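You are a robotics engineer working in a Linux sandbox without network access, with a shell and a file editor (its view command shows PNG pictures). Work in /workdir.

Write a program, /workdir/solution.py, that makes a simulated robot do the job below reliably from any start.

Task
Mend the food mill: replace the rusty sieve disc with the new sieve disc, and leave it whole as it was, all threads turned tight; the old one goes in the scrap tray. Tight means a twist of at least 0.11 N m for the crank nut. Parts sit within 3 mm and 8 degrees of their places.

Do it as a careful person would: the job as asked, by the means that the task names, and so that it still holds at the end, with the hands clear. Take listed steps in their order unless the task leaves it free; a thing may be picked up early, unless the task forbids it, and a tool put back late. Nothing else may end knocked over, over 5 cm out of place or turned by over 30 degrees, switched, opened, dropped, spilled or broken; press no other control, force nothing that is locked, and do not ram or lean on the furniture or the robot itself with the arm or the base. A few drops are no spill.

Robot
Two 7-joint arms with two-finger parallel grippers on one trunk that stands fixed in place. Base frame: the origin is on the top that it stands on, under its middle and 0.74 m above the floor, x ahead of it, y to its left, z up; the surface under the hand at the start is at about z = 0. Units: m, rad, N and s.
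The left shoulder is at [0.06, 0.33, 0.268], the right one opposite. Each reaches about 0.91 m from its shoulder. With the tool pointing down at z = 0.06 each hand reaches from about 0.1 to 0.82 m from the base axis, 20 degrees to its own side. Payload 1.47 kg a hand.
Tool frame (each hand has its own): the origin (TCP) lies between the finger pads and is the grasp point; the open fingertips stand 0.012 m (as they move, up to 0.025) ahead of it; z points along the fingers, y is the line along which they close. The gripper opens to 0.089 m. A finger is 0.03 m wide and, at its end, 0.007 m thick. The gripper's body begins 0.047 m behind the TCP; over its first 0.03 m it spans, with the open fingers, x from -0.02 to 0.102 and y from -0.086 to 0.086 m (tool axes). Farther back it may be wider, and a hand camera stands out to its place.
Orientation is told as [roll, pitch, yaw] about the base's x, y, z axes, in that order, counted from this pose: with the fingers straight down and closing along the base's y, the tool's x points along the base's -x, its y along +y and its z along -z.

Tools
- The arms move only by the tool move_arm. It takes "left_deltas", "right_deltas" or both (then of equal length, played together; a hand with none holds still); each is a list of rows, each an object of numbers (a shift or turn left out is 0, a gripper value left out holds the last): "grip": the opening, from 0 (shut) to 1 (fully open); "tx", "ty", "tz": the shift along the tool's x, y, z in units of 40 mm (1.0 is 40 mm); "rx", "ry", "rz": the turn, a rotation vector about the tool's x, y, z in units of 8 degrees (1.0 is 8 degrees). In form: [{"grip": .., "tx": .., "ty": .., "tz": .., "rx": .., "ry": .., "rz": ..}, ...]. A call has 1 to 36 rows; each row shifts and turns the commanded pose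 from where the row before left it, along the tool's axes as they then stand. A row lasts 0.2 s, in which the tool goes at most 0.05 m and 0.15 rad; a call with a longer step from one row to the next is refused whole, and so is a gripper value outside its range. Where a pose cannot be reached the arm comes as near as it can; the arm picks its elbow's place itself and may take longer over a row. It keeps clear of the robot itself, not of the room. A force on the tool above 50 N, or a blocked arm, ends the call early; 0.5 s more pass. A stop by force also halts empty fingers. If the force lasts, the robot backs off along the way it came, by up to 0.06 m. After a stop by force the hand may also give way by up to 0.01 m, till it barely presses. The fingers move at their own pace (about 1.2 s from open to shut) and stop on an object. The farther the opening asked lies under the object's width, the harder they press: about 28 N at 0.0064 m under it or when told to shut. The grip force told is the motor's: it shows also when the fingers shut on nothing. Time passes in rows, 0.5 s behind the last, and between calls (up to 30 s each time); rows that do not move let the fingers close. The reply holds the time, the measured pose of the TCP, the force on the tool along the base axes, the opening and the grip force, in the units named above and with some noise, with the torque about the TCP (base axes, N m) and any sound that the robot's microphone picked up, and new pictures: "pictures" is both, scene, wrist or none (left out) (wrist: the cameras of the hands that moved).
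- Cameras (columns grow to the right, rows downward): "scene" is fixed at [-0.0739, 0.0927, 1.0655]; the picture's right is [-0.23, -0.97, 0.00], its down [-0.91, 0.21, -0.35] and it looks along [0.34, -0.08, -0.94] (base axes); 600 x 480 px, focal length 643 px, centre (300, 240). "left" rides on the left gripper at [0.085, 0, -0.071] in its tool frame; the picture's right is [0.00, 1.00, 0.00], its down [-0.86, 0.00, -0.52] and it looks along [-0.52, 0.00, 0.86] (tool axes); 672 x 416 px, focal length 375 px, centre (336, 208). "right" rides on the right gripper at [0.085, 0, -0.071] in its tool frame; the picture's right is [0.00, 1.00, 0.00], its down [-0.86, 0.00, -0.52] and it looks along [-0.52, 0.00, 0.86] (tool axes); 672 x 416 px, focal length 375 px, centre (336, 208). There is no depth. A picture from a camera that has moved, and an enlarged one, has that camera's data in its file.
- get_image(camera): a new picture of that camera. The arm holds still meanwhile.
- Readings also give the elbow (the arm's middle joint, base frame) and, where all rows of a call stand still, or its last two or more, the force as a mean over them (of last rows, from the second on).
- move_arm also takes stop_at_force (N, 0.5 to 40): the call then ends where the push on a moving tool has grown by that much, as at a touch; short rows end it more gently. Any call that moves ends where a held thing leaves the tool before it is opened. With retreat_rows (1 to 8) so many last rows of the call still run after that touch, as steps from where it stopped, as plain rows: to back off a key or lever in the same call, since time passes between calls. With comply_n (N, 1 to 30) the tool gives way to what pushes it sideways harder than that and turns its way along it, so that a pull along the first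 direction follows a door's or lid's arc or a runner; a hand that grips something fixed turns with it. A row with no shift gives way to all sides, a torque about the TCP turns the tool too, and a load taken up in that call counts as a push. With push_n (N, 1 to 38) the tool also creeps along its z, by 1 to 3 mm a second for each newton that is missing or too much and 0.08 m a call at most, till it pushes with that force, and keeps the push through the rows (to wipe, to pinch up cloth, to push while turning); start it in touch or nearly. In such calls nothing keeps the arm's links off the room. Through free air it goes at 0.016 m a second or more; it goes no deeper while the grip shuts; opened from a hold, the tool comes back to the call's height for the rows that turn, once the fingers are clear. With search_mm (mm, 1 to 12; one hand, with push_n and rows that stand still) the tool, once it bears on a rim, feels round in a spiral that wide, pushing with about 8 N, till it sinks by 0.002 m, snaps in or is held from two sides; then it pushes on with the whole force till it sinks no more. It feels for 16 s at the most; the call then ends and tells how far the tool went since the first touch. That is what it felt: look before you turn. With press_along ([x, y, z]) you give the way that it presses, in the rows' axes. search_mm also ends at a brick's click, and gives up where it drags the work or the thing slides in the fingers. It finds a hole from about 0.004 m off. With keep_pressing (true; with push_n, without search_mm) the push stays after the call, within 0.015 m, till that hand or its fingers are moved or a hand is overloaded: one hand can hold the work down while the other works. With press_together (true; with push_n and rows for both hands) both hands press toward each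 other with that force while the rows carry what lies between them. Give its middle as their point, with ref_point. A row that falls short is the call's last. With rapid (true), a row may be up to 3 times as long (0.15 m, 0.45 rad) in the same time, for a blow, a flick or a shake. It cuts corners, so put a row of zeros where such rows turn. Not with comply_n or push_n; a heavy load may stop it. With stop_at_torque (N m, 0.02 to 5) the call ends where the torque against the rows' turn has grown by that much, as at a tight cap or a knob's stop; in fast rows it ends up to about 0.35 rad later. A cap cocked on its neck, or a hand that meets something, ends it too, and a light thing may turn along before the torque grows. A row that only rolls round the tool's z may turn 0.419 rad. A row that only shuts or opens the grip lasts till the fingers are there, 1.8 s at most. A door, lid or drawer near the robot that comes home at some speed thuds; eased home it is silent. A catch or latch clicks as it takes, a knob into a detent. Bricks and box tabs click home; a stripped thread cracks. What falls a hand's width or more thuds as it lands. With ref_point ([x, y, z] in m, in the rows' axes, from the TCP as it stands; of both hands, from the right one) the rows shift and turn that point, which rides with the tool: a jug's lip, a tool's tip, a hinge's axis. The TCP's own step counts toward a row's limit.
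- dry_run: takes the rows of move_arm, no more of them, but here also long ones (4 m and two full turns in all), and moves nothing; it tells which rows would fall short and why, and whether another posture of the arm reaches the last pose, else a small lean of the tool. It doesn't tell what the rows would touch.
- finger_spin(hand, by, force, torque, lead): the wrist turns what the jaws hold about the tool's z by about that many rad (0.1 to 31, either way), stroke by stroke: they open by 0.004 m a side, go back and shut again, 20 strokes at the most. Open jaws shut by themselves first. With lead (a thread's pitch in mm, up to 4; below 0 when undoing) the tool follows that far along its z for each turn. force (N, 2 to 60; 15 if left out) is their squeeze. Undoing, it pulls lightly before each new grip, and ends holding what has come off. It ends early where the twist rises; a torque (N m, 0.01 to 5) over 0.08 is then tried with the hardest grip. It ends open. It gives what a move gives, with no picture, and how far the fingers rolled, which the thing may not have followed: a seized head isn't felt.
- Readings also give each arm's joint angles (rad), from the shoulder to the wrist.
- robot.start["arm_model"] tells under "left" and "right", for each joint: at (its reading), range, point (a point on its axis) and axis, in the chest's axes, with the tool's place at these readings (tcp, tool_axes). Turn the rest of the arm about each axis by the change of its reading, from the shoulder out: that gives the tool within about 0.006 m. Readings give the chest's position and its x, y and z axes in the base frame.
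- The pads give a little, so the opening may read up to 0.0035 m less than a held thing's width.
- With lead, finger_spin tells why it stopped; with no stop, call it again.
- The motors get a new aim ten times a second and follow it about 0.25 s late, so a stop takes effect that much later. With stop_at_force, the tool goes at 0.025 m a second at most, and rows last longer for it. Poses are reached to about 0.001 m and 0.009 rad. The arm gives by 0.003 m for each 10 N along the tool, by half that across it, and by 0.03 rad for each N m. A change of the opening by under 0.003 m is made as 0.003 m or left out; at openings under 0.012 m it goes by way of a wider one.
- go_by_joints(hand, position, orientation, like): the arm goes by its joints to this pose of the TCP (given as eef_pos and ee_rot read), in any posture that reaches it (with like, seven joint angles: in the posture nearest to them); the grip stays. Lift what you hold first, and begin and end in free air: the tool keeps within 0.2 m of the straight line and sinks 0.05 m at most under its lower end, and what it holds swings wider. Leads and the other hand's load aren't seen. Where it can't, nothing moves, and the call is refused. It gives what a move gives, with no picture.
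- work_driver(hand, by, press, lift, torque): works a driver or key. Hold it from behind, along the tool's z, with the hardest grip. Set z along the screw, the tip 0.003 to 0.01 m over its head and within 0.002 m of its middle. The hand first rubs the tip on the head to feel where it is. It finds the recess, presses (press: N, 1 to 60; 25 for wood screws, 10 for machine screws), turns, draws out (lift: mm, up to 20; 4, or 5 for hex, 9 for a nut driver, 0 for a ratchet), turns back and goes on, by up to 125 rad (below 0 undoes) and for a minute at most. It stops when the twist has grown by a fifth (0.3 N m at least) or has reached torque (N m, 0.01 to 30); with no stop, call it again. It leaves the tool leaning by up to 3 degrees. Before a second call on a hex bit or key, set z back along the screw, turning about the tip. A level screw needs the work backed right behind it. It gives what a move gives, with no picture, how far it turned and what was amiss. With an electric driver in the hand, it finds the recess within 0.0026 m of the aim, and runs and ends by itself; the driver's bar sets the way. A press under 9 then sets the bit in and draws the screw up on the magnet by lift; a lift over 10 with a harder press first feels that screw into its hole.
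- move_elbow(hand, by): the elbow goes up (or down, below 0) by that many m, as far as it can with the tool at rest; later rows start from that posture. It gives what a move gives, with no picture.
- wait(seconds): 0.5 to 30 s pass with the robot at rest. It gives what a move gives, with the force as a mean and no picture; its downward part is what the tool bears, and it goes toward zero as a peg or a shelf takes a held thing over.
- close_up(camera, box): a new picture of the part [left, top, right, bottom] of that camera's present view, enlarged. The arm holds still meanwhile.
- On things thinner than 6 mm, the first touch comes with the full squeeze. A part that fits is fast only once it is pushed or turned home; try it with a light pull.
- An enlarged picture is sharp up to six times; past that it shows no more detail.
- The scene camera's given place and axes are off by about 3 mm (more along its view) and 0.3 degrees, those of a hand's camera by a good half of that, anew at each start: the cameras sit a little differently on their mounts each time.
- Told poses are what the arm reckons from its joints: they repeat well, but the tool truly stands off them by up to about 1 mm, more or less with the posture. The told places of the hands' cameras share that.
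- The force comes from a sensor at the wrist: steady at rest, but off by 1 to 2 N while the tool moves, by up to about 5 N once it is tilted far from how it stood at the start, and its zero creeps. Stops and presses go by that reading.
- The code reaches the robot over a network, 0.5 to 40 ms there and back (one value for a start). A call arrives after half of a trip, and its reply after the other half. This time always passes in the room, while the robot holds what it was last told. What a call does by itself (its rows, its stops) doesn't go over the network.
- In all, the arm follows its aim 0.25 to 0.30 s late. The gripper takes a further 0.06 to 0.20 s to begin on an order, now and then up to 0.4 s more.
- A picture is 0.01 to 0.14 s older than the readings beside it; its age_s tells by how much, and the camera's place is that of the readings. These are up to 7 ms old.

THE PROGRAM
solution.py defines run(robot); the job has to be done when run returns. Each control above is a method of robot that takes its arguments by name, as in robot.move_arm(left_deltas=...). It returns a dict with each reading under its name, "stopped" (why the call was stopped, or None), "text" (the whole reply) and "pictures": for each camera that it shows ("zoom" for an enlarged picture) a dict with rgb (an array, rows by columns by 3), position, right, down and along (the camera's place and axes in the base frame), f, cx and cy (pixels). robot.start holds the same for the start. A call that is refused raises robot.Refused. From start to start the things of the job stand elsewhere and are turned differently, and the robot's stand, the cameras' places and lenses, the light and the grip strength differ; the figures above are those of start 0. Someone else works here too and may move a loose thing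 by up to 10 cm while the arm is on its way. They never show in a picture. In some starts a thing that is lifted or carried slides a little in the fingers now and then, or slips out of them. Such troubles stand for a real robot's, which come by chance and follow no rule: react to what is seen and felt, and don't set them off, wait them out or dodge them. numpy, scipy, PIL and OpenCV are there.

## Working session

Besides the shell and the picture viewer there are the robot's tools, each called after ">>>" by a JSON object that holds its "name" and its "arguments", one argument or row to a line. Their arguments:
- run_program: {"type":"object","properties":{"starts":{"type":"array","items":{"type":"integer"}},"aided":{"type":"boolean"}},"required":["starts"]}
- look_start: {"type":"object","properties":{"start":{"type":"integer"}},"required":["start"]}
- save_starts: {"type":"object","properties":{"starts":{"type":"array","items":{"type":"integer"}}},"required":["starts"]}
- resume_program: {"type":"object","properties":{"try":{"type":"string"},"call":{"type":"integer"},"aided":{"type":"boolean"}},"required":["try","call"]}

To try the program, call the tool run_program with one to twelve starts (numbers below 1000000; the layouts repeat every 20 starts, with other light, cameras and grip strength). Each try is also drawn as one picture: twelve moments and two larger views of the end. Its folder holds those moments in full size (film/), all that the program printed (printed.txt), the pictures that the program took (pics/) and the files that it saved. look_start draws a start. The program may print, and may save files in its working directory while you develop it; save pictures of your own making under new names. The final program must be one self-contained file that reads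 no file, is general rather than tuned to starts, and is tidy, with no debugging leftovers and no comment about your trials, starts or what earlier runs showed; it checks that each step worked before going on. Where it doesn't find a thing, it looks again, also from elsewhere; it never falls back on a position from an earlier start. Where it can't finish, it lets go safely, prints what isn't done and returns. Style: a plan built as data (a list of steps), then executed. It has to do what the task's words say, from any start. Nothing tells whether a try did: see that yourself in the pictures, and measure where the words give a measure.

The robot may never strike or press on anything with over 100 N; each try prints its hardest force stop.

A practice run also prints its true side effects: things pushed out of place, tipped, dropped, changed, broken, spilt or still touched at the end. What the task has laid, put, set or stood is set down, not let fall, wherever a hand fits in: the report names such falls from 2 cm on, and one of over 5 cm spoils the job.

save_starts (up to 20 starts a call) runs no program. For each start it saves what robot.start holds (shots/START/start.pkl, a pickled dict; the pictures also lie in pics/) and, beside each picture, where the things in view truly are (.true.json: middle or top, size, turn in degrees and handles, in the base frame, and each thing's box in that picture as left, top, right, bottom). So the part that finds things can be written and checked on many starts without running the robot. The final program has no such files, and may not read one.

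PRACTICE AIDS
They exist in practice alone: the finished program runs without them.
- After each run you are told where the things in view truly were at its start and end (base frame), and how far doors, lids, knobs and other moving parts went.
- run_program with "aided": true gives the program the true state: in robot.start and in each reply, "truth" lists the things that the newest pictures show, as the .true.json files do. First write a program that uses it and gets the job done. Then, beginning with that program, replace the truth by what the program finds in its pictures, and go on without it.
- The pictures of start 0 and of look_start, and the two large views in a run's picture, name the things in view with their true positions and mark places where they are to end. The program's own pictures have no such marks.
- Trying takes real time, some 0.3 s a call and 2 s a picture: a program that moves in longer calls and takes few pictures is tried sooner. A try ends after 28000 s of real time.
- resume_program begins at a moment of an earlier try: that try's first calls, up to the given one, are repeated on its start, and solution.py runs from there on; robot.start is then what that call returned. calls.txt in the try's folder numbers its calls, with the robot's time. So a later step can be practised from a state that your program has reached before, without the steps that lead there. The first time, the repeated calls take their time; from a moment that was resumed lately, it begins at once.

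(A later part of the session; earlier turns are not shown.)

```bash
cd /workdir && cat src/a_head.py src/b_shape.py src/c_things.py
```

```text
"""Mends the food mill: takes it apart, swaps the sieve disc and builds it up again.

Everything is found in the pictures of the hand cameras, by fitting edge models of the things.
Units are m, rad, N and s; places are in the robot's base frame. A hand's frame has its origin
at the TCP and the base's axes when the fingers point down: z runs from the fingers to the wrist,
y is the line along which they close, and the camera stands out towards -x.
"""
import copy
import re
from contextlib import suppress
from dataclasses import dataclass, field, replace
from functools import cache, cached_property
from itertools import chain

import cv2
import numpy as np
from scipy.spatial import ConvexHull
from scipy.spatial.transform import Rotation

UP = np.array([0.0, 0.0, 1.0])


class Trouble(Exception):
    """Something did not go as planned; the step may be tried again."""


# ---------------------------------------------------------------- geometry

def wrap(angle, period=2 * np.pi):
    return (angle + period / 2) % period - period / 2


def heading(angle):
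    return np.array([np.cos(angle), np.sin(angle), 0.0])


def turned(vector):
    return Rotation.from_rotvec(vector).as_matrix()


def at_height(point, z):
    return np.array([point[0], point[1], z])


def apart(a, b):
    """Distance of two places as seen from above."""
    return float(np.hypot(a[0] - b[0], a[1] - b[1]))


def ring(radius, z, count, x=0.0):
    angles = (np.arange(count) + 0.5) * 2 * np.pi / count
    return np.c_[x + radius * np.cos(angles), radius * np.sin(angles), np.full(count, z)]


def lattice(low, high, step):
    """Points that fill a box, at most step apart."""
    axes = [np.linspace(a, b, int(np.ceil(abs(b - a) / step)) + 1) for a, b in zip(low, high)]
    return np.stack(np.meshgrid(*axes), -1).reshape(-1, 3)


def spread_out(points, count):
    """The indices of so many of the points, each as far as can be from those before it."""
    chosen, gaps = [], np.full(len(points), np.inf)
    for _ in range(count):
        chosen.append(gaps.argmax())
        gaps = np.minimum(gaps, np.linalg.norm(points - points[chosen[-1]], axis=1))
    return chosen


@dataclass
class Pose:
    p: np.ndarray = field(default_factory=lambda: np.zeros(3))
    R: np.ndarray = field(default_factory=lambda: np.eye(3))

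    @staticmethod
    def at(point, yaw=0.0, pitch=0.0):
        return Pose(np.array(point, float), turned(yaw * UP) @ turned([0, pitch, 0]))

    def __matmul__(self, other):
        return Pose(self.p + self.R @ other.p, self.R @ other.R)

    def inverse(self):
        return Pose(-self.R.T @ self.p, self.R.T)

    def apply(self, points):
        return np.asarray(points) @ self.R.T + self.p

    def raised(self, by):
        return Pose(self.p + by * UP, self.R)

    def backed(self, by):
        """Shifted along its own z."""
        return Pose(self.p + by * self.R[:, 2], self.R)

    def nudged(self, step, pivot):
        """Shifted by step[:3] and turned by step[3:] (outer axes) about a point of its own."""
        R = turned(step[3:]) @ self.R
        return Pose(self.apply(pivot) + step[:3] - R @ pivot, R)

    def angle_to(self, other):
        return float(np.arccos(np.clip((np.trace(self.R.T @ other.R) - 1) / 2, -1, 1)))

    @property
    def yaw(self):
        return float(np.arctan2(self.R[1, 0] - self.R[0, 1], self.R[0, 0] + self.R[1, 1]))

    @property
    def lean(self):
        """The turn that is left without the yaw, as a rotation vector."""
        return Rotation.from_matrix(turned(-self.yaw * UP) @ self.R).as_rotvec()

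    @property
    def tilt(self):
        return float(np.arccos(np.clip(self.R[2, 2], -1, 1)))


# ---------------------------------------------------------------- shapes

class Shape:
    """The edges of a thing, in its own frame, and the solids that may hide edges."""

    def __init__(self, middle=(0, 0, 0)):
        self.middle = np.array(middle, float)
        self.points, self.tangents = np.zeros((0, 3)), np.zeros((0, 3))
        self.tubes, self.solids = [], []
        self.twins = []     # the turns after which only its finer edges look different

    @cached_property
    def underside(self):
        """The further edges that show from below."""
        return Shape()

    def edge(self, points, tangents):
        self.points = np.vstack([self.points, points])
        self.tangents = np.vstack([self.tangents, tangents])

    def circle(self, radius, z, count, x=0.0):
        self.edge(ring(radius, z, count, x), np.cross(UP, ring(1.0, 0.0, count)))

    def line(self, a, b, count):
        a, b = np.array(a, float), np.array(b, float)
        self.edge(a + np.linspace(0.12, 0.88, count)[:, None] * (b - a),
                  np.tile((b - a) / np.linalg.norm(b - a), (count, 1)))

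    def square(self, half, z, count):
        corners = ring(half * np.sqrt(2), z, 4)
        for k in range(4):
            self.line(corners[k - 1], corners[k], count)

    def tube(self, radius, a, b, count):
        """A round rod from a to b, of which the outline is seen."""
        self.tubes.append((radius, np.array(a, float), np.array(b, float), count))

    def cylinder(self, radius, z0, z1, x=0.0):
        self.solids.append(lambda p: (np.hypot(p[..., 0] - x, p[..., 1]) < radius) & (p[..., 2] > z0) & (p[..., 2] < z1))

    def box(self, low, high, frame=Pose()):
        def inside(p):
            p = frame.inverse().apply(p)
            return np.all((p > low) & (p < high), axis=-1)
        self.solids.append(inside)

    def outline(self, pose, eye):
        """Edge points and their tangents in the thing's own frame, as seen from eye."""
        eye = pose.inverse().apply(eye)
        sides = [self, self.underside] if eye[2] < 0 else [self]
        points, tangents = [side.points for side in sides], [side.tangents for side in sides]
        for radius, a, b, count in self.tubes:
            axis = (b - a) / np.linalg.norm(b - a)
            out = (eye - a) - axis * ((eye - a) @ axis)
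            distance = np.linalg.norm(out)
            if distance < 2 * radius:
                continue
            out, c = out / distance, radius / distance
            for side in (-1, 1):
                offset = radius * (c * out + side * np.sqrt(1 - c * c) * np.cross(axis, out))
                points.append(a + offset + np.linspace(0.08, 0.92, count)[:, None] * (b - a))
                tangents.append(np.tile(axis, (count, 1)))
        return np.vstack(points), np.vstack(tangents)

    def hides(self, pose, points, eye):
        """Which of the points this thing, standing at pose, hides from the eye."""
        back = pose.inverse()
        points, eye = back.apply(points), back.apply(eye)
        rays = eye - points
        rays /= np.linalg.norm(rays, axis=1, keepdims=True)
        steps = np.r_[np.arange(0.0012, 0.02, 0.0008), np.arange(0.02, 0.17, 0.0025)]
        probes = points[:, None] + steps[None, :, None] * rays[:, None]
        hidden = np.zeros(len(points), bool)
        for inside in self.solids:
            hidden |= inside(probes).any(axis=1)
        return hidden

    @cached_property
    def filling(self):
        """Points inside the thing, 3 mm apart and in no order."""
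        edges = np.vstack([self.points, self.underside.points])
        grid = lattice(edges.min(axis=0) - 0.003, edges.max(axis=0) + 0.003, 0.0015)
        grid = grid[np.any([inside(grid) for inside in self.solids], axis=0)]
        return np.random.default_rng(0).permutation(grid[np.unique(np.floor(grid / 0.003), axis=0, return_index=True)[1]])

    @cached_property
    def cloud(self):
        return np.vstack([self.points, self.underside.points, self.filling])

    @cached_property
    def aspects(self):
        """Directions all round, each with 48 of the edge points (from the middle) and tangents that show from there."""
        heights, angles = np.linspace(-0.995, 0.995, 160), 2.4 * np.arange(160)
        directions = np.c_[np.sqrt(1 - heights ** 2)[:, None] * np.c_[np.cos(angles), np.sin(angles)], heights]
        edges = []
        for eye in self.middle + 0.3 * directions:
            points, tangents = self.outline(Pose(), eye)
            shown = np.flatnonzero(~self.hides(Pose(), points, eye))
            shown = shown[spread_out(np.cross(points[shown], (eye - self.middle)), 48)]
            edges.append(np.vstack([points[shown] - self.middle, tangents[shown]]))
        return directions.astype(np.float32), np.array(edges, np.float32)


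# ---------------------------------------------------------------- the things of the job
# Each has its origin on its axis, level with its underside. The mill's handle points along its -x.

RIM_Z, RIM_RADIUS, POST_TOP, PITCH = 0.0922, 0.0919, 0.119, 0.00125
MILL_FEET = [0.099 * heading(angle) + 0.008 * UP for angle in np.radians([90, 210, 330])]
HANDLE_BOX = (-0.207, -0.012, 0.07), (-0.095, 0.012, 0.093)
BLADES = [Pose.at((0, 0, 0.0128), k * 2 * np.pi / 3) @ Pose(R=turned([0.748, 0, 0])) for k in range(3)]
TRAY_FLOOR = 0.004
ROBOT_FEET = [(0.06, 0.33), (0.06, -0.33), (0.0, 0.0)]
PADS = np.array([0, 0, -0.019])     # where the pads meet a part, in the hand's frame


def wall_radius(z):
    return np.interp(z, (0.032, RIM_Z), (0.061, 0.0877))


def in_bowl(points, margin):
    """Which of the points, counted from the foot of the mill's axis, lie in or over its bowl."""
    return (points[..., 2] > 0.03) & (np.hypot(points[..., 0], points[..., 1]) < wall_radius(points[..., 2]) + margin)


def rim_shape():
    shape = Shape((0, 0, RIM_Z))
    shape.solids.append(lambda p: (np.abs(np.hypot(p[..., 0], p[..., 1]) - wall_radius(p[..., 2]) - 0.002) < 0.002)
                        & (np.abs(p[..., 2] - 0.06) < 0.031))
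    shape.circle(RIM_RADIUS, RIM_Z, 110)
    shape.circle(0.0867, RIM_Z, 110)
    shape.cylinder(0.004, 0.03, POST_TOP)
    return shape


def handle_shape():
    shape = Shape((0, 0, RIM_Z))
    shape.tube(0.011, (-0.115, 0, 0.0815), (-0.198, 0, 0.0815), 16)
    for y in (-0.01, 0.01):
        shape.line((-0.093, y, 0.0833), (-0.111, y, 0.0833), 4)
    return shape


def mill_cloud():
    """Points all over the empty mill."""
    bowl = [ring(radius, np.interp(radius, (0.061, 0.0877), (0.032, RIM_Z)), 300) for radius in np.arange(0.054, 0.092, 0.0015)]
    feet = [foot + lattice((-0.008, -0.008, 0), (0.008, 0.008, 0), 0.002) for foot in MILL_FEET]
    legs = [np.linspace(foot, at_height(0.65 * foot, 0.04), 20) + offset for foot in MILL_FEET for offset in ring(0.002, 0.0, 6)]
    bar = lattice((-0.054, -0.006, 0.032), (0.054, 0.006, 0.032), 0.002)
    post = lattice((-0.005, -0.005, 0.032), (0.005, 0.005, POST_TOP), 0.002)
    return np.vstack([*bowl, *feet, *legs, bar, post, lattice(*HANDLE_BOX, 0.003)])


def tray_shape():
    shape = Shape((0, 0, 0.02))
    shape.square(0.0798, 0.02, 24)
    shape.square(0.0772, 0.02, 16)
    shape.underside.square(0.0798, 0.0, 4)
    shape.box((-0.078, -0.078, 0.0), (0.078, 0.078, TRAY_FLOOR))
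    return shape


def disc_shape():
    shape = Shape((0, 0, 0.008))
    shape.circle(0.059, 0.0034, 90)
    shape.circle(0.0109, 0.0036, 16)
    shape.circle(0.0109, 0.02, 24)
    shape.circle(0.0044, 0.02, 12)
    shape.tube(0.0109, (0, 0, 0.0036), (0, 0, 0.02), 4)
    shape.underside.circle(0.059, 0.0, 90)
    shape.underside.circle(0.0045, 0.0, 12)
    shape.cylinder(0.0585, 0.0003, 0.0031)
    shape.cylinder(0.0106, 0.0003, 0.0197)
    return shape


def paddle_shape():
    shape = Shape((0, 0, 0.03))
    shape.circle(0.015, 0.0171, 20)
    shape.circle(0.015, 0.0256, 30)
    shape.tube(0.015, (0, 0, 0.0171), (0, 0, 0.0256), 3)
    shape.tube(0.01095, (0, 0, 0.0256), (0, 0, 0.0577), 10)
    shape.circle(0.01095, 0.0577, 24)
    shape.square(0.0073, 0.0577, 5)
    shape.square(0.0073, 0.0681, 9)
    shape.circle(0.00443, 0.0681, 12)
    for corner in ring(0.0073 * np.sqrt(2), 0.0577, 4):
        shape.line(corner, at_height(corner, 0.0681), 3)
    shape.cylinder(0.0146, 0.0171, 0.0253)
    shape.cylinder(0.0106, 0.025, 0.0574)
    shape.box((-0.007, -0.007, 0.057), (0.007, 0.007, 0.0678))
    for blade in BLADES:
        corners = blade.apply([(0.0143, -0.0074, 0), (0.0513, -0.0175, 0), (0.0513, 0.0159, 0), (0.0143, 0.0153, 0)])
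        for a, b, count in zip(corners, corners[1:], (12, 9, 12)):
            shape.line(a, b, count)
        shape.box((0.0143, -0.007, -0.0006), (0.05, 0.014, 0.0006), blade)
    shape.twins = [Pose.at((0, 0, 0), way * 2 * np.pi / 3) for way in (-1, 1)]
    return shape


def crank_shape():
    shape = Shape((0.03, 0, 0.01))
    shape.circle(0.0163, 0.0014, 30)
    shape.circle(0.0164, 0.014, 44)
    shape.tube(0.0164, (0, 0, 0.0014), (0, 0, 0.014), 4)
    shape.square(0.008, 0.014, 8)
    shape.underside.square(0.008, 0.0, 8)
    for y in (-0.008, 0.008):
        shape.line((0.012, y, 0.004), (0.068, y, 0.004), 14)
        shape.underside.line((0.012, y, 0.0), (0.073, y, 0.0), 14)
    shape.underside.line((0.0735, -0.008, 0.0), (0.0735, 0.008, 0.0), 5)
    shape.tube(0.0128, (0.066, 0, 0.02), (0.066, 0, 0.03), 4)
    shape.circle(0.0114, 0.0327, 14, x=0.066)
    shape.cylinder(0.0159, 0.0017, 0.0137)
    shape.cylinder(0.0118, 0.016, 0.0305, x=0.066)
    shape.cylinder(0.0065, 0.0003, 0.017, x=0.066)
    shape.box((0, -0.0077, 0.0003), (0.073, 0.0077, 0.0037))
    return shape


def nut_shape():
    shape = Shape((0, 0, 0.0085))
    shape.circle(0.0143, 0.017, 40)
    shape.circle(0.0143, 0.0036, 24)
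    shape.circle(0.0043, 0.016, 10)
    shape.circle(0.0053, 0.017, 10)
    shape.tube(0.0146, (0, 0, 0.0036), (0, 0, 0.017), 5)
    shape.circle(0.012, 0.0, 24)
    shape.tube(0.012, (0, 0, 0.0), (0, 0, 0.0036), 2)
    shape.underside.circle(0.0043, 0.0, 12)
    shape.cylinder(0.0135, 0.004, 0.0157)
    shape.cylinder(0.0115, 0.0004, 0.004)
    return shape


@dataclass
class Hold:
    """A way to hold a part."""
    pose: Pose              # the part's, in the hand's frame
    width: float            # between the fingers
    cost: float
    spread: float = 0.018   # how much wider they are opened
    slant: float = 0.0      # by how much the part is out of line until they shut

    @property
    def opening(self):
        return self.width + self.spread

    def grasp(self, pose):
        """The hand's pose for taking the part that has this pose."""
        return pose @ (Pose(PADS) @ Pose(R=turned([self.slant, 0, 0])) @ Pose(-PADS) @ self.pose if self.slant else self.pose).inverse()


def grips_round(centre, width, count=42):
    """Grips, as (centre, line of closing, width), from all sides across an upright cylinder."""
    return [(np.array(centre), heading(angle), width) for angle in np.linspace(0.5 * np.pi, 2.5 * np.pi, count, endpoint=False)]


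def grips_on_faces(centres, width, frame=Pose()):
    return [(frame.apply(centre), side * frame.R[:, 2], width) for centre in centres for side in (-1, 1)]


def holds_by(grips, swings, shifts, cost=0.0):
    """The holds that come of swinging a part about the line of closing and shifting it between the pads."""
    holds, easiest_up = [], turned([0, -0.28, 0]) @ UP      # the hand can lean farther with its camera upward
    for centre, closing, width in grips:
        back = heading(0) if abs(closing[2]) == 1 else (UP - closing[2] * closing) / np.sqrt(1 - closing[2] ** 2)
        for swing in swings:
            R = turned([0, swing, 0]) @ np.array([np.cross(closing, back), closing, back])
            beyond_righting = max(0.0, np.arccos(np.clip(R[:, 2] @ easiest_up, -1, 1)) - 0.8)
            holds += [Hold(Pose(PADS + shift - R @ centre, R), width,
                           cost + 0.5 * Pose(R=R).tilt + 1.5 * beyond_righting + 15 * np.linalg.norm(shift)) for shift in shifts]
    return holds


def rim_pinches():
    """Holds for a disc that stands on its hub, where the hand cannot come in level."""
    holds = holds_by(grips_on_faces(ring(0.048, 0.0018, 24), 0.003), np.radians(np.arange(7.5, 360, 15)), [-0.003 * UP], 1.0)
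    return [replace(hold, slant=slant, cost=hold.cost + 3 * abs(slant) - 2)
            for hold in holds if hold.pose.p[2] < -0.0695 for slant in (-0.92, -0.84, -0.76, 0.76, 0.84, 0.92)]


@dataclass(eq=False)
class Thing:
    name: str
    shape: Shape
    radius: float           # round the shape's middle
    fill: float             # the share of that circle that it covers
    colour: str
    patch: np.ndarray       # points on it that have that colour
    least: float            # the quality from which on a fit counts
    period: float = 0.0     # the turn after which it looks the same; 0 if it is round
    grips: list = ()        # those that it is fitted with
    other_grips: list = ()
    other_holds: list = ()
    seat_z: float = 0.0     # its underside's height in the mill
    entry_z: float = POST_TOP   # that height where it begins to slide on
    play: float = 0.0012    # how far it may be off there
    least_fallen: float = 0.28  # like least, for the evidence of how it has fallen
    overturned: Pose = field(default_factory=Pose)      # its pose upside down, where that looks much the same from above

    @cached_property
    def true_holds(self):
        return holds_by(self.grips, (0, -0.17, 0.17), [np.zeros(3)])

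    @cached_property
    def all_holds(self):
        swings = np.radians(np.arange(0, 360, 12))
        shifts = [np.array([x, 0, z]) for x in (0, -0.008, 0.008) + (-0.013, 0.013) * (self.radius < 0.052) for z in (0, -0.003, 0.006)]
        grips = self.grips[::2] if len(self.grips) > 2 else self.grips
        return [*holds_by(grips, swings, shifts), *holds_by(self.other_grips, swings, shifts, 0.3), *self.other_holds]

    def is_held_true(self, pose):
        """Whether it can be fitted with this pose in the hand's frame."""
        return pose.tilt < 0.3 and bool(np.all(np.abs(pose.apply(self.grips[0][0]) - PADS) < (0.012, 0.004, 0.012)))


OVERTURNED = Pose(R=turned([np.pi, 0, 0]))
RIM, HANDLE, MILL_CLOUD = rim_shape(), handle_shape(), mill_cloud()
TRAY = Thing('scrap tray', tray_shape(), 0.11, 0.65, 'yellow', tray_shape().points[::2] * [0.99, 0.99, 1], 0.5, np.pi / 2)
OLD_DISC, NEW_DISC = (Thing(name, disc_shape(), 0.06, 0.9, colour, ring(0.045, 0.0035, 40), least, 0.0,
                            grips_round((0, 0, 0.013), 0.0215), grips_on_faces(ring(0.048, 0.0018, 24), 0.003), rim_pinches(),
                            seat_z=0.032, least_fallen=least - 0.06, overturned=OVERTURNED)
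                      for name, colour, least in (('rusty sieve disc', 'rust', 0.38), ('new sieve disc', 'grey', 0.5)))
PADDLE = Thing('paddle', paddle_shape(), 0.055, 0.25, 'any', ring(0.006, 0.068, 8), 0.42, 2 * np.pi,
               grips_round((0, 0, 0.045), 0.0218), [grip for blade in BLADES for grip in grips_on_faces([(0.04, 0, 0)], 0.002, blade)],
               seat_z=0.036, entry_z=POST_TOP - 0.018)
CRANK = Thing('crank', crank_shape(), 0.05, 0.25, 'red', ring(0.005, 0.03, 8, x=0.066), 0.52, 2 * np.pi,
              grips_round((0, 0, 0.009), 0.0329, 2),
              grips_round((0, 0, 0.009), 0.0329, 18) + grips_round((0.066, 0, 0.025), 0.0252, 18)
              + grips_round((0.035, 0, 0.002), 0.016, 2) + grips_round((0.045, 0, 0.002), 0.016, 2) + grips_on_faces([(0, 0, 0.007)], 0.014) + grips_on_faces([(0.035, 0, 0.002)], 0.004),
              seat_z=0.094, entry_z=0.104, play=0.0006, overturned=Pose.at(0.018 * UP, pitch=-0.26) @ OVERTURNED)
CRANK_HUB = replace(CRANK, colour='any', patch=ring(0.012, 0.007, 8))       # for finding it where its knob is hidden
NUT = Thing('crank nut', nut_shape(), 0.017, 0.8, 'black', ring(0.01, 0.017, 12), 0.4, 0.0,
            grips_round((0, 0, 0.0085), 0.0287), grips_on_faces([(0, 0, 0.0085)], 0.017),
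            seat_z=0.1087, least_fallen=0.14, overturned=OVERTURNED.raised(0.017))
STACK = (NEW_DISC, PADDLE, CRANK, NUT)
```

```bash
cd /workdir && cat src/d_view.py; cat src/g_table.py
```

```text
# ---------------------------------------------------------------- pictures

COLOURS = {     # by the tint: the logarithms of red over green, of blue over green, and of green over the table's
    'any': lambda r, b, g: np.isfinite(g),
    'red': lambda r, b, g: r > 0.5,
    'yellow': lambda r, b, g: (b < -0.4) & (r < 0.4),
    'rust': lambda r, b, g: (r > 0.12) & (r - b > 0.3),
    'grey': lambda r, b, g: (np.abs(r) < 0.2) & (r - b < 0.3),
    'black': lambda r, b, g: (np.abs(r) < 0.22) & (g < 0),
}
DOUBT_WEIGHT, PAINT = 0.6, 4.7


def finger_reach(opening):
    """How far the fingertips stand ahead of the TCP."""
    return float(np.interp(opening, [0, 0.02, 0.033, 0.05, 0.07, 0.089], [0.0246, 0.0256, 0.025, 0.0231, 0.019, 0.0126]))


def finger_boxes(opening):
    """Boxes, by two corners in the hand's frame, that enclose the fingers."""
    tip, inner = -finger_reach(opening) - 0.0015, opening / 2 - 0.0005
    boxes = [(0.0165, 0.0095, 0.0, 0.022), (0.0175, 0.016, 0.02, 0.045), (0.0185, 0.033, 0.04, 0.058), (0.0185, 0.06, 0.056, 0.075)]
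    return [((-half, side * inner, tip + z0), (half, side * (inner + thick), tip + z1)) for side in (1, -1) for half, thick, z0, z1 in boxes]


def sample(image, x, y, nearest=False):
    """The image's values at these columns and rows; zero outside."""
    count, width = x.size, 1024
    maps = np.full((2, count // width + 1, width), -9, np.float32)
    maps.reshape(2, -1)[:, :count] = np.clip(x, -9, 9000).ravel(), np.clip(y, -9, 9000).ravel()
    values = cv2.remap(image, maps[0], maps[1], cv2.INTER_NEAREST if nearest else cv2.INTER_LINEAR)
    return values.reshape((-1,) + image.shape[2:])[:count].reshape(x.shape + image.shape[2:])


class View:
    """A picture with its camera. mount is the camera's true place in the frame of its told one."""

    def __init__(self, picture, hand_pose, opening, mount, palette=None):
        rgb = np.asarray(picture['rgb'], np.float32)
        axes = np.array([picture['right'], picture['down'], picture['along']], float).T
        self.told = Pose(np.array(picture['position'], float), Rotation.from_matrix(axes).as_matrix())
        self.camera, self.hand_pose = self.told @ mount, hand_pose
        self.f, self.centre = picture['f'], np.array([picture['cx'], picture['cy']]) - 0.5
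        self.tone = cv2.GaussianBlur(np.log(rgb + 25), (0, 0), 0.8)
        red, green, blue = cv2.split(np.log(cv2.GaussianBlur(rgb, (0, 0), 1.2) + 10))
        self.tint = np.dstack([red - green, blue - green, green])
        self.free = np.ones(rgb.shape[:2], np.uint8)
        for box in finger_boxes(opening):
            self.blank(hand_pose, box)
        self.free[:3] = self.free[-3:] = self.free[:, :3] = self.free[:, -3:] = 0
        grey, table = self.palette = palette or self.own_palette()
        self.table = np.linalg.norm(self.tint[..., :2] - table[:2], axis=-1) < 0.45 * np.linalg.norm(table[:2] - grey)
        self.tint -= np.r_[grey, table[2]].astype(np.float32)
        self._fields = {}

    def blank(self, frame, box):
        corners = self.project(frame.apply(lattice(*box, 1.0)))
        cv2.fillConvexPoly(self.free, cv2.convexHull(corners.astype(np.int32)), 0)

    def in_hand_frame(self):
        view = copy.copy(self)
        view.camera = self.hand_pose.inverse() @ self.camera
        return view

    def kept_to(self, ground, mill):
        """The view without the mill's handle and without all that is not on this ground: the floor, and tall things."""
        rows, columns = np.indices(self.free.shape)
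        rays = np.dstack([columns - self.centre[0], rows - self.centre[1], np.full(rows.shape, self.f)]) @ self.camera.R.T
        view = copy.copy(self)
        view.free, view._fields = self.free * ground(self.camera.p + rays * self.camera.p[2] / np.maximum(-rays[..., 2:], 1.0)), {}
        view.blank(mill, HANDLE_BOX)
        return view

    def silhouetting(self, part):
        """The view with all that is unlike the part painted over."""
        view = copy.copy(self)
        view.tone = self.tone + self.doubt(part)[..., None] * (PAINT - self.tone)
        view._fields = {(part, 0.0): self.doubt(part)}
        return view

    def without(self, others):
        """The view without the edges that the other (shape, pose) account for."""
        view, field = copy.copy(self), self.edge_field().copy()
        for shape, pose in others:
            points, tangents = self.edges(shape, pose, others)
            for a, b in zip(*(self.project(pose.apply(points + way * tangents)).round().astype(int) for way in (-0.003, 0.003))):
                cv2.line(field, a.tolist(), b.tolist(), (0, 0), 4)
        view._fields = {0.0: field}
        return view

    def project(self, points):
        local = self.camera.inverse().apply(points)
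        return self.centre + self.f * local[..., :2] / np.maximum(local[..., 2:], 0.005)

    def pixel_size(self, point):
        return float(np.linalg.norm(point - self.camera.p)) / self.f

    def at(self, image, points):
        pixels = self.project(points)
        return sample(image, pixels[..., 0], pixels[..., 1], nearest=True)

    def sees(self, points):
        return self.at(self.free, points) > 0

    def own_palette(self):
        """The tint of the fingers, which are grey, and the commonest other one: from high above the table, the table's."""
        grey = np.median(self.tint[cv2.erode(1 - self.free, np.ones((25, 25), np.uint8)) > 0][:, :2], axis=0)
        tints = self.tint[self.free > 0][::7]
        tints = tints[np.linalg.norm(tints[:, :2] - grey, axis=1) > 0.18]
        if len(tints) < 500:
            raise Trouble('the table is not in view')
        counts, r, b = np.histogram2d(*tints.T[:2], bins=24, range=[(-1.2, 1.2)] * 2)
        i, j = np.unravel_index(counts.argmax(), counts.shape)
        return grey, np.median(tints[np.linalg.norm(tints[:, :2] - (r[i] + 0.05, b[j] + 0.05), axis=1) < 0.15], axis=0)

    def shows_table(self, points):
        return self.at(self.free * self.table, points) > 0

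    def open_to(self, points, others):
        """Which of the points are in view and not hidden by one of the other (shape, pose)."""
        keep = self.sees(points)
        for shape, pose in others:
            if keep.any():
                keep[keep] = ~shape.hides(pose, points[keep], self.camera.p)
        return keep

    def shows(self, colour, points, others=()):
        """Of the points that can be seen, the share that has this colour."""
        if not COLOURS[colour](*self.at(self.tint, points).T).any():
            return 0.0
        tints = self.at(self.tint, points[self.open_to(points, others)])
        return float(COLOURS[colour](*tints.T).sum() / max(len(tints), 4))

    def edge_field(self, blur=0.0):
        """Per pixel, the edge's direction as a doubled angle, with a length of 0 to 1 for its clearness."""
        if blur not in self._fields:
            if blur:
                self._fields[blur] = cv2.GaussianBlur(self.edge_field(), (0, 0), blur) * float(np.hypot(1, blur / 1.5))
            else:
                gx, gy = (cv2.Sobel(self.tone, cv2.CV_32F, *order) / 8 for order in ((1, 0), (0, 1)))
                xx, yy, xy = (gx * gx).sum(2), (gy * gy).sum(2), (gx * gy).sum(2)
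                weight = self.free / (xx + yy + 0.06 ** 2)
                self._fields[blur] = np.dstack([(xx - yy) * weight, 2 * xy * weight]).astype(np.float32)
        return self._fields[blur]

    def doubt(self, part, blur=0.0):
        """Per pixel, from 0 to 1: how unlike this part it looks."""
        if (part, blur) not in self._fields:
            r, b, g = cv2.split(self.tint)
            if blur:
                doubt = cv2.GaussianBlur(self.doubt(part), (0, 0), blur)
            elif part.colour == 'black':
                without_glints = cv2.morphologyEx(g, cv2.MORPH_OPEN, cv2.getStructuringElement(cv2.MORPH_ELLIPSE, (13, 13)))
                lightness = np.interp(without_glints, (-0.3, 0.0), (0, 1)) + np.interp(g, (0.2, 0.5), (0, 1))
                doubt = np.clip(np.interp(r - b, (-0.2, -0.1, 0.04, 0.1), (1, 0, 0, 1)) + lightness, 0, 1)
            else:
                doubt = self.table | COLOURS['yellow'](r, b, g) & (g > 0.2)
            self._fields[part, blur] = (doubt * self.free).astype(np.float32)
        return self._fields[part, blur]

    def normals(self, points, tangents):
        pixels = self.project(points)
        along = self.project(points + 1e-4 * tangents) - pixels
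        along /= np.linalg.norm(along, axis=-1, keepdims=True) + 1e-9
        return pixels, np.stack([-along[..., 1], along[..., 0]], -1)

    def edges(self, shape, pose, others=(), in_view=True):
        """The shape's edge points and tangents (own frame) that neither it nor the other (shape, pose) hide."""
        points, tangents = shape.outline(pose, self.camera.p)
        keep = self.sees(pose.apply(points)) if in_view else np.ones(len(points), bool)
        for other, where in [(shape, pose), *others]:
            keep[keep] = ~other.hides(where, pose.apply(points[keep]), self.camera.p)
        return points[keep], tangents[keep]

    def agreement(self, points, tangents, shifts=np.zeros((1, 3)), blur=0.0):
        """For each shift, the sum of how well the picture's edges lie along the given ones (up to 1 each)."""
        _, n = self.normals(points, tangents)
        doubled = np.c_[n[:, 0] ** 2 - n[:, 1] ** 2, 2 * n[:, 0] * n[:, 1]].astype(np.float32).ravel()
        local = self.camera.inverse().apply(points).astype(np.float32)
        shifts = (shifts @ self.camera.R).astype(np.float32)
        sums = []
        for chunk in np.array_split(shifts, len(shifts) // 2000 + 1):
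            x, y, z = (local[None, :, k] + chunk[:, None, k] for k in range(3))
            scale = np.float32(self.f) / np.maximum(z, np.float32(0.005))
            found = sample(self.edge_field(blur), x * scale + float(self.centre[0]), y * scale + float(self.centre[1]))
            sums.append(found.reshape(len(chunk), -1) @ doubled)
        return np.concatenate(sums)

    def likelihoods(self, part, middles, turns, blur):
        """For many poses at once, given by the part's middle and a rotation matrix each: mean agreement less mean doubt."""
        def pixels(x, y):
            return float(self.f) * x + float(self.centre[0]), float(self.f) * y + float(self.centre[1])

        (directions, edges), inner = part.shape.aspects, (part.shape.filling[:20] - part.shape.middle).astype(np.float32)
        middles, turns = self.camera.inverse().apply(middles).astype(np.float32), (self.camera.R.T @ turns).astype(np.float32)
        means = []
        for chunk in np.array_split(np.arange(len(middles)), len(middles) // 2000 + 1):
            aspect = (-np.einsum('ni,nij->nj', middles[chunk], turns[chunk]) @ directions.T).argmax(axis=1)
            points, tangents = np.split(turns[chunk] @ edges[aspect].transpose(0, 2, 1), 2, axis=2)
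            points += middles[chunk, :, None]
            x, y = (points[:, k] / np.maximum(points[:, 2], np.float32(0.005)) for k in (0, 1))
            dx, dy = tangents[:, 0] - x * tangents[:, 2], tangents[:, 1] - y * tangents[:, 2]
            found = sample(self.edge_field(blur), *pixels(x, y))
            agreement = (found[..., 0] * (dy * dy - dx * dx) - found[..., 1] * 2 * dx * dy) / (dx * dx + dy * dy + 1e-6)
            points = turns[chunk] @ inner.T + middles[chunk, :, None]
            doubt = sample(self.doubt(part, blur), *pixels(*(points[:, k] / np.maximum(points[:, 2], np.float32(0.005)) for k in (0, 1))))
            means.append(agreement.mean(axis=1) - DOUBT_WEIGHT * doubt.mean(axis=1))
        return np.concatenate(means)

    def pull(self, points, tangents, reach):
        """Where the picture's edges within reach (pixels) pull these points to: targets, normals, weights."""
        pixels, normals = self.normals(points, tangents)
        offsets = np.arange(-round(2 * reach) - 2, round(2 * reach) + 3) / 2
        across = pixels[:, None] + offsets[None, :, None] * normals[:, None]
        side = np.c_[normals[:, 1], -normals[:, 0]][:, None]
        profile = sum(sample(self.tone, *np.moveaxis(across + k * side, -1, 0)) for k in (-2, -1, 0, 1, 2)) / 5
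        slope = np.linalg.norm(profile[:, 2:] - profile[:, :-2], axis=2)
        before, middle, after = slope[:, :-2], slope[:, 1:-1], slope[:, 2:]
        merit = np.sqrt(middle) * ((middle >= before) & (middle > after)) * np.exp(-(offsets[2:-2] / reach) ** 2)
        best = np.arange(len(pixels)), merit.argmax(axis=1)
        bend = np.minimum((before - 2 * middle + after)[best], -1e-6)
        offset = offsets[2:-2][best[1]] + np.clip(0.5 * (before - after)[best] / bend, -0.5, 0.5) / 2
        clearness = (merit[best] > 0) * middle[best] ** 2 / (middle[best] ** 2 + 0.05 ** 2)
        return pixels + offset[:, None] * normals, normals, np.sqrt(clearness / (1 + (2 * offset / reach) ** 2)) / 2

    def misfit(self, points, pull):
        targets, normals, weights = pull
        return ((self.project(points) - targets) * normals).sum(1) * weights


# ---------------------------------------------------------------- free room on the table

class Table:
    """A map of the places where the bare table, or a thing that is known, has been seen."""
    CELL = 0.01

    def __init__(self):
        self.grid = np.stack(np.meshgrid(np.arange(-0.1, 0.9, self.CELL), np.arange(-0.9, 0.9, self.CELL), [0]), -1)[:, :, 0]
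        self.known = np.zeros(self.grid.shape[:2], bool)

    def distance(self, point):
        return np.linalg.norm(self.grid[..., :2] - point[:2], axis=-1)

    def take_in(self, view):
        self.known |= view.shows_table(self.grid) & (self.distance(view.camera.p) < 1.5 * view.camera.p[2])

    def explain(self, circles):
        for centre, radius in circles:
            self.known |= self.distance(centre) < radius + 0.025

    def without_gaps(self, width=0.03):
        size = round(width / self.CELL)
        return cv2.morphologyEx(self.known.astype(np.uint8), cv2.MORPH_CLOSE, np.ones((size, size), np.uint8))

    def lookup(self, image):
        return lambda points: sample(image, *np.moveaxis((points - self.grid[0, 0])[..., :2] / self.CELL, -1, 0))

    def ground(self):
        """A function that tells of points whether a part could lie there."""
        return self.lookup(self.without_gaps(0.13) * np.all([self.distance(foot) > 0.085 for foot in ROBOT_FEET], axis=0))

    def headroom(self):
        """A function that gives, for points, the distance to the nearest large unknown place but the robot's own stand."""
        known = self.without_gaps(0.07) | (self.grid[..., 0] < 0.16)
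        return self.lookup(cv2.distanceTransform(known, cv2.DIST_L2, 5) * self.CELL)

    def room(self, circles):
        """A function that gives, for points, the distance to the nearest circle or unknown place."""
        room = cv2.distanceTransform(self.without_gaps(), cv2.DIST_L2, 5) * self.CELL
        for centre, radius in circles:
            room = np.minimum(room, self.distance(centre) - radius).astype(np.float32)
        return self.lookup(room)


class Relief:
    """The tops and bottoms of the known things, with ever wider margins. What is unknown may be tall."""
    CELL = 0.002
    MARGINS, COSTS = (0.0, 0.004, 0.012, 0.03), np.array([1.0, 0.05, 0.02, 0.005])

    def __init__(self, table, points):
        self.corner = table.grid[0, 0]
        unknown = cv2.resize(table.without_gaps(), None, fx=table.CELL / self.CELL, fy=table.CELL / self.CELL) == 0
        columns, rows = np.clip(np.round(self.cells(points)).astype(int).T, 0, np.array(unknown.shape)[::-1, None] - 1)
        self.tops, self.bottoms = [], []
        for way, layers in ((1, self.tops), (-1, self.bottoms)):
            ends = np.full(unknown.shape, -1, np.float32)
            np.maximum.at(ends, (rows, columns), way * points[:, 2])
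            ends = cv2.morphologyEx(ends, cv2.MORPH_CLOSE, np.ones((3, 3), np.uint8))
            for margin in self.MARGINS:
                size = 2 * round(margin / self.CELL) + 1
                layer = np.where(unknown & (margin > 0), np.float32(TALL), ends)
                layers.append(way * (cv2.dilate(layer, cv2.getStructuringElement(cv2.MORPH_ELLIPSE, (size, size))) + np.float32(margin)))
        self.tops, self.bottoms = np.dstack(self.tops), np.dstack(self.bottoms) - np.float32(0.007)

    def cells(self, points):
        return (points - self.corner)[:, :2] / self.CELL

    def crowding(self, points):
        """The cost of a body that fills these points; infinite if it would run into something."""
        if points[:, 2].min() < -0.0005:
            return np.inf
        tops, bottoms = (sample(layers, *self.cells(points).T, nearest=True) for layers in (self.tops, self.bottoms))
        counts = np.count_nonzero((bottoms < points[:, 2:]) & (points[:, 2:] < tops), axis=0)
        return float(self.COSTS @ np.sqrt(counts)) if counts[0] <= 8 else np.inf
```

```bash
cd /workdir && cat src/e_find.py
```

```text
# ---------------------------------------------------------------- fitting shapes to pictures

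FLAT = np.array([0.005, 0.005, 0, 0, 0, 0.1])       # slack of x, y, z and the turns for a thing that stands


def quality(views, shape, pose, others=()):
    """How well the pictures show the shape's edges, from 0 to 1; a shape that is mostly out of view counts less."""
    total, count = 0.0, 0
    for view in views:
        points, tangents = view.edges(shape, pose, others)
        total += view.agreement(pose.apply(points), tangents @ pose.R.T)[0]
        count += len(points)
    return float(total / max(count, 0.2 * len(shape.points), 16))


def search(views, shape, guesses, span, others=()):
    """Slides each guessed pose over a grid (span: half its sides); gives the best place of each, best first."""
    span = np.array(span, float)
    pixel = min(view.pixel_size(guesses[0].apply(shape.middle)) for view in views)
    places = 40000 / len(guesses) if span.max() > 0.05 else 600
    step = max(1.6 * pixel, 2 * (np.prod(span[span > 0]) / places) ** (1 / np.count_nonzero(span)))
    shifts = np.stack(np.meshgrid(*[np.arange(-round(s / step), round(s / step) + 1) * step for s in span]), -1).reshape(-1, 3)
    found = []
    for pose in guesses:
        scores, count = 0.0, 1
        for view in views:
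            points, tangents = view.edges(shape, pose, others, in_view=False)
            blur = round(step / view.pixel_size(pose.apply(shape.middle))) / 2
            scores = scores + view.agreement(pose.apply(points), tangents @ pose.R.T, shifts, blur)
            count += len(points)
        found.append((scores.max() / count, Pose(pose.p + shifts[scores.argmax()], pose.R)))
    return [pose for _, pose in sorted(found, key=lambda item: -item[0])]


def gauss_newton(misfit, state, slack):
    """One step for the state, whose parts may stray from zero by about slack (0: fixed)."""
    free = np.flatnonzero(slack)
    base = misfit(state)
    columns = np.array([(misfit(state + 1e-5 * np.eye(len(state))[k]) - base) / 1e-5 for k in free]).T
    prior = 1 / np.asarray(slack, float)[free] ** 2
    state = state.copy()
    state[free] -= np.linalg.solve(columns.T @ columns + np.diag(prior), columns.T @ base + prior * state[free])
    return state


def refine(views, shape, guess, slack, others=()):
    """The pose near guess that lays the shape's edges on those of the views."""
    state = np.zeros(6)
    for turn, reach in enumerate((4, 3, 2, 2, 1.5, 1.5)):
        pose = guess.nudged(state, shape.middle)
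        if turn % 3 == 0:
            edges = [(view, *view.edges(shape, pose, others)) for view in views]
        pulls = [(view, points, view.pull(pose.apply(points), tangents @ pose.R.T, reach))
                 for view, points, tangents in edges if len(points) >= 10]
        if not pulls:
            break
        state = gauss_newton(lambda trial: np.concatenate([view.misfit(guess.nudged(trial, shape.middle).apply(points), pull)
                                                           for view, points, pull in pulls]), state, slack)
    return guess.nudged(state, shape.middle)


def locate(views, shape, guesses, span, slack, others=()):
    """Searches round the guesses and refines the best few; gives the best quality with its pose."""
    chosen = []
    for pose in search(views, shape, guesses, span, others):
        if len(chosen) < 4 or len(chosen) < 6 and all(pose.angle_to(other) > 0.3 for other in chosen):
            chosen.append(pose)

    def fit(guess):
        pose = refine(views, shape, guess, slack, others)
        return quality(views, shape, pose, others), pose

    best = max(map(fit, chosen), key=lambda fit: fit[0])
    twin = max((fit(best[1] @ turn) for turn in shape.twins), key=lambda fit: fit[0], default=best)
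    return twin if twin[0] > best[0] + 0.04 else best


def heights(place, depth):
    """Upright poses 2 mm apart, from depth under the place to depth over it."""
    return [Pose(point) for point in lattice(place - depth * UP, place + depth * UP, 0.0021)]


def calibrate(views, centre):
    """From views of the rim with the hand turned different ways: the camera's mount and the rim's centre."""
    def rim_for(state):
        for view in views:
            view.camera = view.told @ Pose(state[:3], turned(state[3:6]))
        return Pose(centre + np.r_[state[6:], 0])

    def misfit(state):
        rim = rim_for(state)
        return np.concatenate([view.misfit(rim.apply(points), pull) for view, points, pull in pulls])

    rims = [locate([view], RIM, heights(centre, 0.006), (0.008, 0.008, 0), (0.005, 0.005, 0.005, 0.01, 0.01, 0))[1] for view in views]
    state = np.zeros(8)
    for reach in (2, 3, 3, 2, 2, 1.5, 1.5):
        pulls = []
        for view, rim in zip(views, rims):
            points, tangents = view.edges(RIM, rim)
            pulls.append((view, points, view.pull(rim.apply(points), tangents @ rim.R.T, reach)))
        state = gauss_newton(misfit, state, [0.003] * 3 + [0.004] * 3 + [0.01] * 2)
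        rims = [rim_for(state)] * len(views)
    return Pose(state[:3], turned(state[3:6])), rims[0].p


# ---------------------------------------------------------------- finding the things

def find_rim(views, near, span, others=(), depth=0.0):
    """The foot of the mill's axis, within span of near; depth is the doubt about the camera's height."""
    score, pose = locate(views, RIM, heights(near, depth), (span, span, 0), (0.01, 0.01, depth, 0, 0, 0), others)
    note('rim', score, pose.p)  #D
    return at_height(pose.p, 0.0) if score > 0.5 else None


def find_handle(views, centre, others=()):
    """The yaw of the mill that stands at centre, from its red handle."""
    spine = np.linspace((-0.12, 0, 0.09), (-0.195, 0, 0.09), 16)
    guesses = [Pose.at(centre, yaw) for yaw in np.radians(np.arange(0, 360, 0.75))]
    guesses = [pose for pose in guesses if any(view.shows('red', pose.apply(spine), others) > 0.8 for view in views)]
    if not guesses:
        return None
    pose = refine(views, HANDLE, max(guesses, key=lambda guess: quality(views, HANDLE, guess, others)), (0, 0, 0, 0, 0, 0.1), others)
    note('handle', quality(views, HANDLE, pose, others), np.degrees(pose.yaw))  #D
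    return pose.yaw if quality(views, HANDLE, pose, others) > 0.5 else None


def blots(view, thing, near, span):
    """Places round near where something of about the thing's size lies on the bare table, likeliest first."""
    cell = 0.004
    steps = np.arange(-span - thing.radius - 0.03, span + thing.radius + 0.03, cell)
    grid = np.stack(np.meshgrid(near[0] + steps, near[1] + steps, [thing.shape.middle[2]]), -1)[:, :, 0]
    table = view.shows_table(grid).astype(np.float32)
    cover = view.sees(grid) - table
    reach = int((thing.radius + 0.022) / cell)
    radii = cell * np.hypot(*np.mgrid[-reach:reach + 1, -reach:reach + 1])
    inner, outer = radii < thing.radius, (radii > thing.radius + 0.006) & (radii < thing.radius + 0.022)
    fill, spill, bare = (cv2.filter2D(image, -1, kernel / kernel.sum(), borderType=cv2.BORDER_CONSTANT)
                         for image, kernel in ((cover, inner), (cover, outer), (table, outer)))
    score = cv2.GaussianBlur((fill - spill) / thing.fill, (0, 0), max(1.0, 0.2 * thing.radius / cell))
    peaks = (score >= cv2.dilate(score, np.ones((9, 9)))) & (score > 0.25) & (bare > 0.25)
    peaks &= np.linalg.norm(grid[..., :2] - near[:2], axis=-1) < span
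    for foot in ROBOT_FEET:
        peaks &= np.linalg.norm(grid[..., :2] - foot, axis=-1) > 0.09
    return grid[peaks][np.argsort(-score[peaks])][:5]


def yaws_of(thing, step=0.2):
    return np.linspace(0, thing.period, max(1, int(thing.period / step)), endpoint=False)


def about_middle(thing, middle, R):
    return Pose(middle - R @ thing.shape.middle, R)


def find_standing(view, thing, near, span, others=(), expected=None):
    """The quality and the pose of a thing that stands where it is expected, or on the table within span of near."""
    slack = FLAT * [1, 1, 1, 1, 1, thing.period > 0]
    fits = []
    if expected is not None:
        guesses = [expected.nudged(np.r_[np.zeros(5), yaw], thing.shape.middle) for yaw in ((-0.2, 0, 0.2) if thing.period else (0,))]
        fits.append(locate([view], thing.shape, guesses, (0.012, 0.012, 0), slack, others))
    if not fits or fits[0][0] < thing.least + 0.15:
        reach = max(0.012, 0.4 * thing.radius)
        for middle in blots(view, thing, near, span):
            guesses = [about_middle(thing, middle, turned(yaw * UP)) for yaw in yaws_of(thing)]
            fits.append(locate([view], thing.shape, guesses, (reach, reach, 0), slack, others))
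    note('standing', thing.name, [(round(s, 2), p.p.round(3), view.shows(thing.colour, p.apply(thing.patch), others)) for s, p in fits])  #D
    fits = [(score, pose) for score, pose in fits if score > thing.least and view.shows(thing.colour, pose.apply(thing.patch), others) > 0.45]
    return max(fits, key=lambda item: item[0], default=(0, None))


def find_near(views, part, expected, others=(), loose=False):
    """The part's pose at about the expected place, or None. A loose part may also be higher, lower or tipped."""
    slack = FLAT * [1, 1, 1, 1, 1, part.period > 0] + np.array([0, 0, 0.003, 0.03, 0.1, 0]) * loose
    pitches = (0, 0.12, 0.24, 0.36) if loose and part is CRANK else (expected.lean[1],)
    fits = []
    for turns in (np.arange(-2, 3) * 0.06, yaws_of(part, 0.1)) if part.period else ([0.0],):
        if not fits or fits[0][0] < part.least + 0.1:
            guesses = [Pose.at(expected.p, expected.yaw + turn, pitch) for pitch in pitches for turn in turns]
            fits.append(locate(views, part.shape, guesses, (0.006, 0.006, 0.004 * loose), slack, others))
    score, pose = max(fits, key=lambda fit: fit[0])
    note('near', part.name, score, pose.p * 1e3, np.degrees(pose.yaw), np.degrees(pose.lean), len(fits))  #D
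    return pose if score > part.least else None


def fit_held(views, part, hold):
    """The quality and the pose of a part in the hand's frame: as it last was, rolled between the pads, or slid."""
    pivot, twist = hold.inverse().apply(PADS), 0.04 if part.period else 0

    def guesses(start, axis, step, count):
        return [start.nudged(np.r_[0, 0, 0, k * step * axis], pivot) for k in range(-count, count + 1)]

    rolls = guesses(hold, hold.R[:, 2], 0.05, 7 if part.period else 0)
    best = locate(views, part.shape, rolls, (0.004, 0, 0), (0.003, 0.0005, 0.0005, 0.01, 0.04, twist))
    for count in (5, 18):
        if count == 5 or best[0] < part.least + 0.1:
            swings = [pose for roll in rolls[1::2] or rolls for pose in guesses(roll, np.array([0, 1, 0]), 0.09, count)]
            slid = locate(views, part.shape, swings, (0.012, 0, 0.014), (0.003, 0.0005, 0.003, 0.01, 0.06, twist))
            note('held', part.name, best[0], best[1].p * 1e3, np.degrees(best[1].lean), np.degrees(best[1].yaw - hold.yaw), '|', slid[0], slid[1].p * 1e3, np.degrees(slid[1].lean), np.degrees(slid[1].yaw - hold.yaw))  #D
            best = slid if slid[0] > best[0] + 0.04 + 0.1 * min(0.6, slid[1].angle_to(best[1])) else best
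    return best


def find_held(view, part, hold):
    """The part's pose in the hand's frame, or None if it is not seen."""
    views = [view.in_hand_frame()]
    best = fit_held(views, part, hold)
    if part is NUT:
        overturned = fit_held(views, part, best[1] @ part.overturned)
        best = overturned if overturned[0] > best[0] + 0.03 else best
    return best[1] if best[0] > part.least else None


def coloured(views, part, points, mill, may_hide):
    """Those of the points at which the views show the part's colour, if the mill's bowl does not hide them."""
    def through_bowl(eye):
        crossings = [points + np.clip((z - points[:, 2:]) / (eye[2] - points[:, 2:]), 0, 1) * (eye - points) for z in (0.035, 0.06, RIM_Z)]
        inside = np.array([in_bowl(crossing - mill.p, 0.004) for crossing in crossings])
        return inside.any(axis=0) & ~(inside.all(axis=0) & in_bowl(points - mill.p, 0.004))

    hidden = np.array([through_bowl(view.camera.p) for view in views])
    seen = np.array([view.sees(points) for view in views]) & ~hidden
    shown = seen & [COLOURS[part.colour](*view.at(view.tint, points).T) & (view.at(view.doubt(part), points) < 0.6) for view in views]
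    return points[shown.sum(axis=0) >= np.maximum(2 - hidden.any(axis=0), seen.sum(axis=0) - may_hide)]


def unsteadiness(height):
    """How much it tells against a pose on the table that the part's middle is so high."""
    return 5 * np.maximum(0.0, height - 0.016)


def breed(views, part, anchors, on_table):
    """Tries the part in random attitudes with its colour at the anchors, and climbs from the best to a few good poses."""
    random, shape, count = np.random.default_rng(len(anchors)), part.shape, min(200000, 2000 * len(anchors))
    turns = Rotation.random(count, random_state=random).as_matrix()
    middles = random.choice(anchors, count) + random.uniform(-0.002, 0.002, (count, 3))
    middles += np.einsum('nij,nj->ni', turns, shape.middle - random.choice(part.patch, count))
    outermost = shape.cloud[ConvexHull(shape.cloud).vertices] - shape.middle
    outermost = outermost[spread_out(outermost, 64)].astype(np.float32)

    def scores(middles, turns, spread):
        if on_table:
            middles[:, 2] = -(turns[:, 2].astype(np.float32) @ outermost.T).min(axis=1)
        found = [np.maximum(-0.1, view.likelihoods(part, middles, turns, round(spread / view.pixel_size(anchors[0])) / 2)) for view in views]
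        return np.mean(found, axis=0) - on_table * 0.5 * unsteadiness(middles[:, 2])

    order = np.argsort(-scores(middles, turns, min(0.008, 0.25 * part.radius)))
    middles, turns = middles[order], turns[order]
    for spread, count in ((0.005, 3000), (0.004, 1500), (0.003, 800), (0.002, 400), (0.0015, 250), (0.001, 150), (0.001, 100)):
        steps = random.normal(0, 0.6 * spread, (count, 24, 6)) * (np.arange(24) > 0)[:, None]
        middles = (middles[:count, None] + steps[:len(middles), :, :3]).reshape(-1, 3)
        turns = turned(steps[:len(turns), :, 3:].reshape(-1, 3) / (0.7 * part.radius)) @ np.repeat(turns[:count], 24, axis=0)
        found = scores(middles, turns, spread).reshape(-1, 24)
        order = (24 * np.arange(len(found)) + found.argmax(axis=1))[np.argsort(-found.max(axis=1))]
        middles, turns = middles[order], turns[order]
    poses = []
    for middle, R in zip(middles, turns):
        pose = about_middle(part, middle, R)
        if len(poses) < 8 and all(np.linalg.norm(pose.p - other.p) + 0.02 * np.linalg.norm((R - other.R)[:, 2 * (not part.period):]) > 0.006 for other in poses):
            poses.append(pose)
    return poses


def evidence(views, part, pose, others):
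    """Like quality, but the part has to be well in view and what it covers has to look like it; also the count of edges."""
    inner, sums = pose.apply(part.shape.filling[:120]), np.zeros(5)
    for view in views:
        points, tangents = view.edges(part.shape, pose, in_view=False)
        points, tangents = pose.apply(points), tangents @ pose.R.T
        single = np.unique(view.project(points) // (0.003 / view.pixel_size(pose.p)), axis=0, return_index=True)[1]
        shown = single[view.open_to(points[single], others)]
        doubts = view.at(view.doubt(part), inner[view.open_to(inner, others)])
        sums += view.agreement(points[shown], tangents[shown])[0], len(shown), len(single), doubts.sum(), len(doubts)
    agreement, shown, whole, doubt, covered = sums
    return agreement / max(shown, 0.45 * whole, 16) - DOUBT_WEIGHT * doubt / max(covered, 1), shown


def places_to_lie(part, near, span, mill):
    """Points that a fallen part may cover: those in the mill, and those on the table within span of near."""
    inside = lattice((-0.11, -0.11, 0.035), (0.11, 0.11, 0.14), 0.004)
    outside = at_height(near, 0.0) + lattice((-span, -span, 0.005), (span, span, min(0.06, 2 * part.radius)), 0.005)
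    return mill.p + inside[in_bowl(inside, 0.015)], outside[~in_bowl(outside - mill.p, 0.005)]


def find_fallen(views, part, near, span, mill, others, room, guesses):
    """The evidence to spare and the part's pose, however it lies in the mill or on the table within span of near.

    room gives the distance to the table's edge, along which dark gaps look much like parts.
    """
    guesses = list(guesses)
    cleared = [view.without(others) for view in views + [view.silhouetting(part) for view in views if part is NUT]]
    inside, outside = places_to_lie(part, near, span, mill)
    hunts = [(part, inside, False), (part, outside, True)]
    if part is CRANK:       # it may hang on the rim
        hunts.append((CRANK_HUB, mill.apply(np.vstack([ring(RIM_RADIUS - 0.005, RIM_Z + up, 120) for up in (0.008, 0.016)])), False))
    for marked, points, on_table in hunts:
        anchors = coloured(views, marked, points, mill, may_hide=not on_table)
        note('anchors', len(anchors))  #D
        guesses += breed(cleared[-len(views):], marked, anchors, on_table) if len(anchors) else []

    def fit(guess):
        pose = refine(views, part.shape, guess, (0.003, 0.003, 0.002, 0.1, 0.1, 0.1), others)
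        cloud = pose.apply(part.shape.cloud)
        score, count = evidence(cleared, part, pose, others)
        if not in_bowl(cloud - mill.p, -0.004).any():
            middle = pose.apply(part.shape.middle)
            score -= unsteadiness(middle[2]) + 10 * max(0.0, cloud[:, 2].min() - 0.006) + 12 * max(0.0, 0.03 - room(middle))
        score -= 50 * max(0.0, -0.004 - cloud[:, 2].min()) + 0.06 * (pose.tilt > 2 and part not in (CRANK, NUT))
        if part is CRANK and pose.tilt < 0.6 and all(view.shows(part.colour, pose.apply(part.patch), others) < 0.45 for view in views):
            score -= 0.3
        note_fit(score, count, pose)  #D
        return (score - part.least_fallen) * count, score - part.least_fallen, pose

    fits = sorted(map(fit, guesses), key=lambda fit: -fit[0])
    fits += [fit(pose @ turn) for *_, pose in fits[:3] for turn in (Pose(), part.overturned)]
    _, spare, pose = max(fits, key=lambda fit: fit[0])
    note('fallen', part.name, note_fit(part.least_fallen))  #D
    return (spare, pose) if spare > 0 else (0, None)
```

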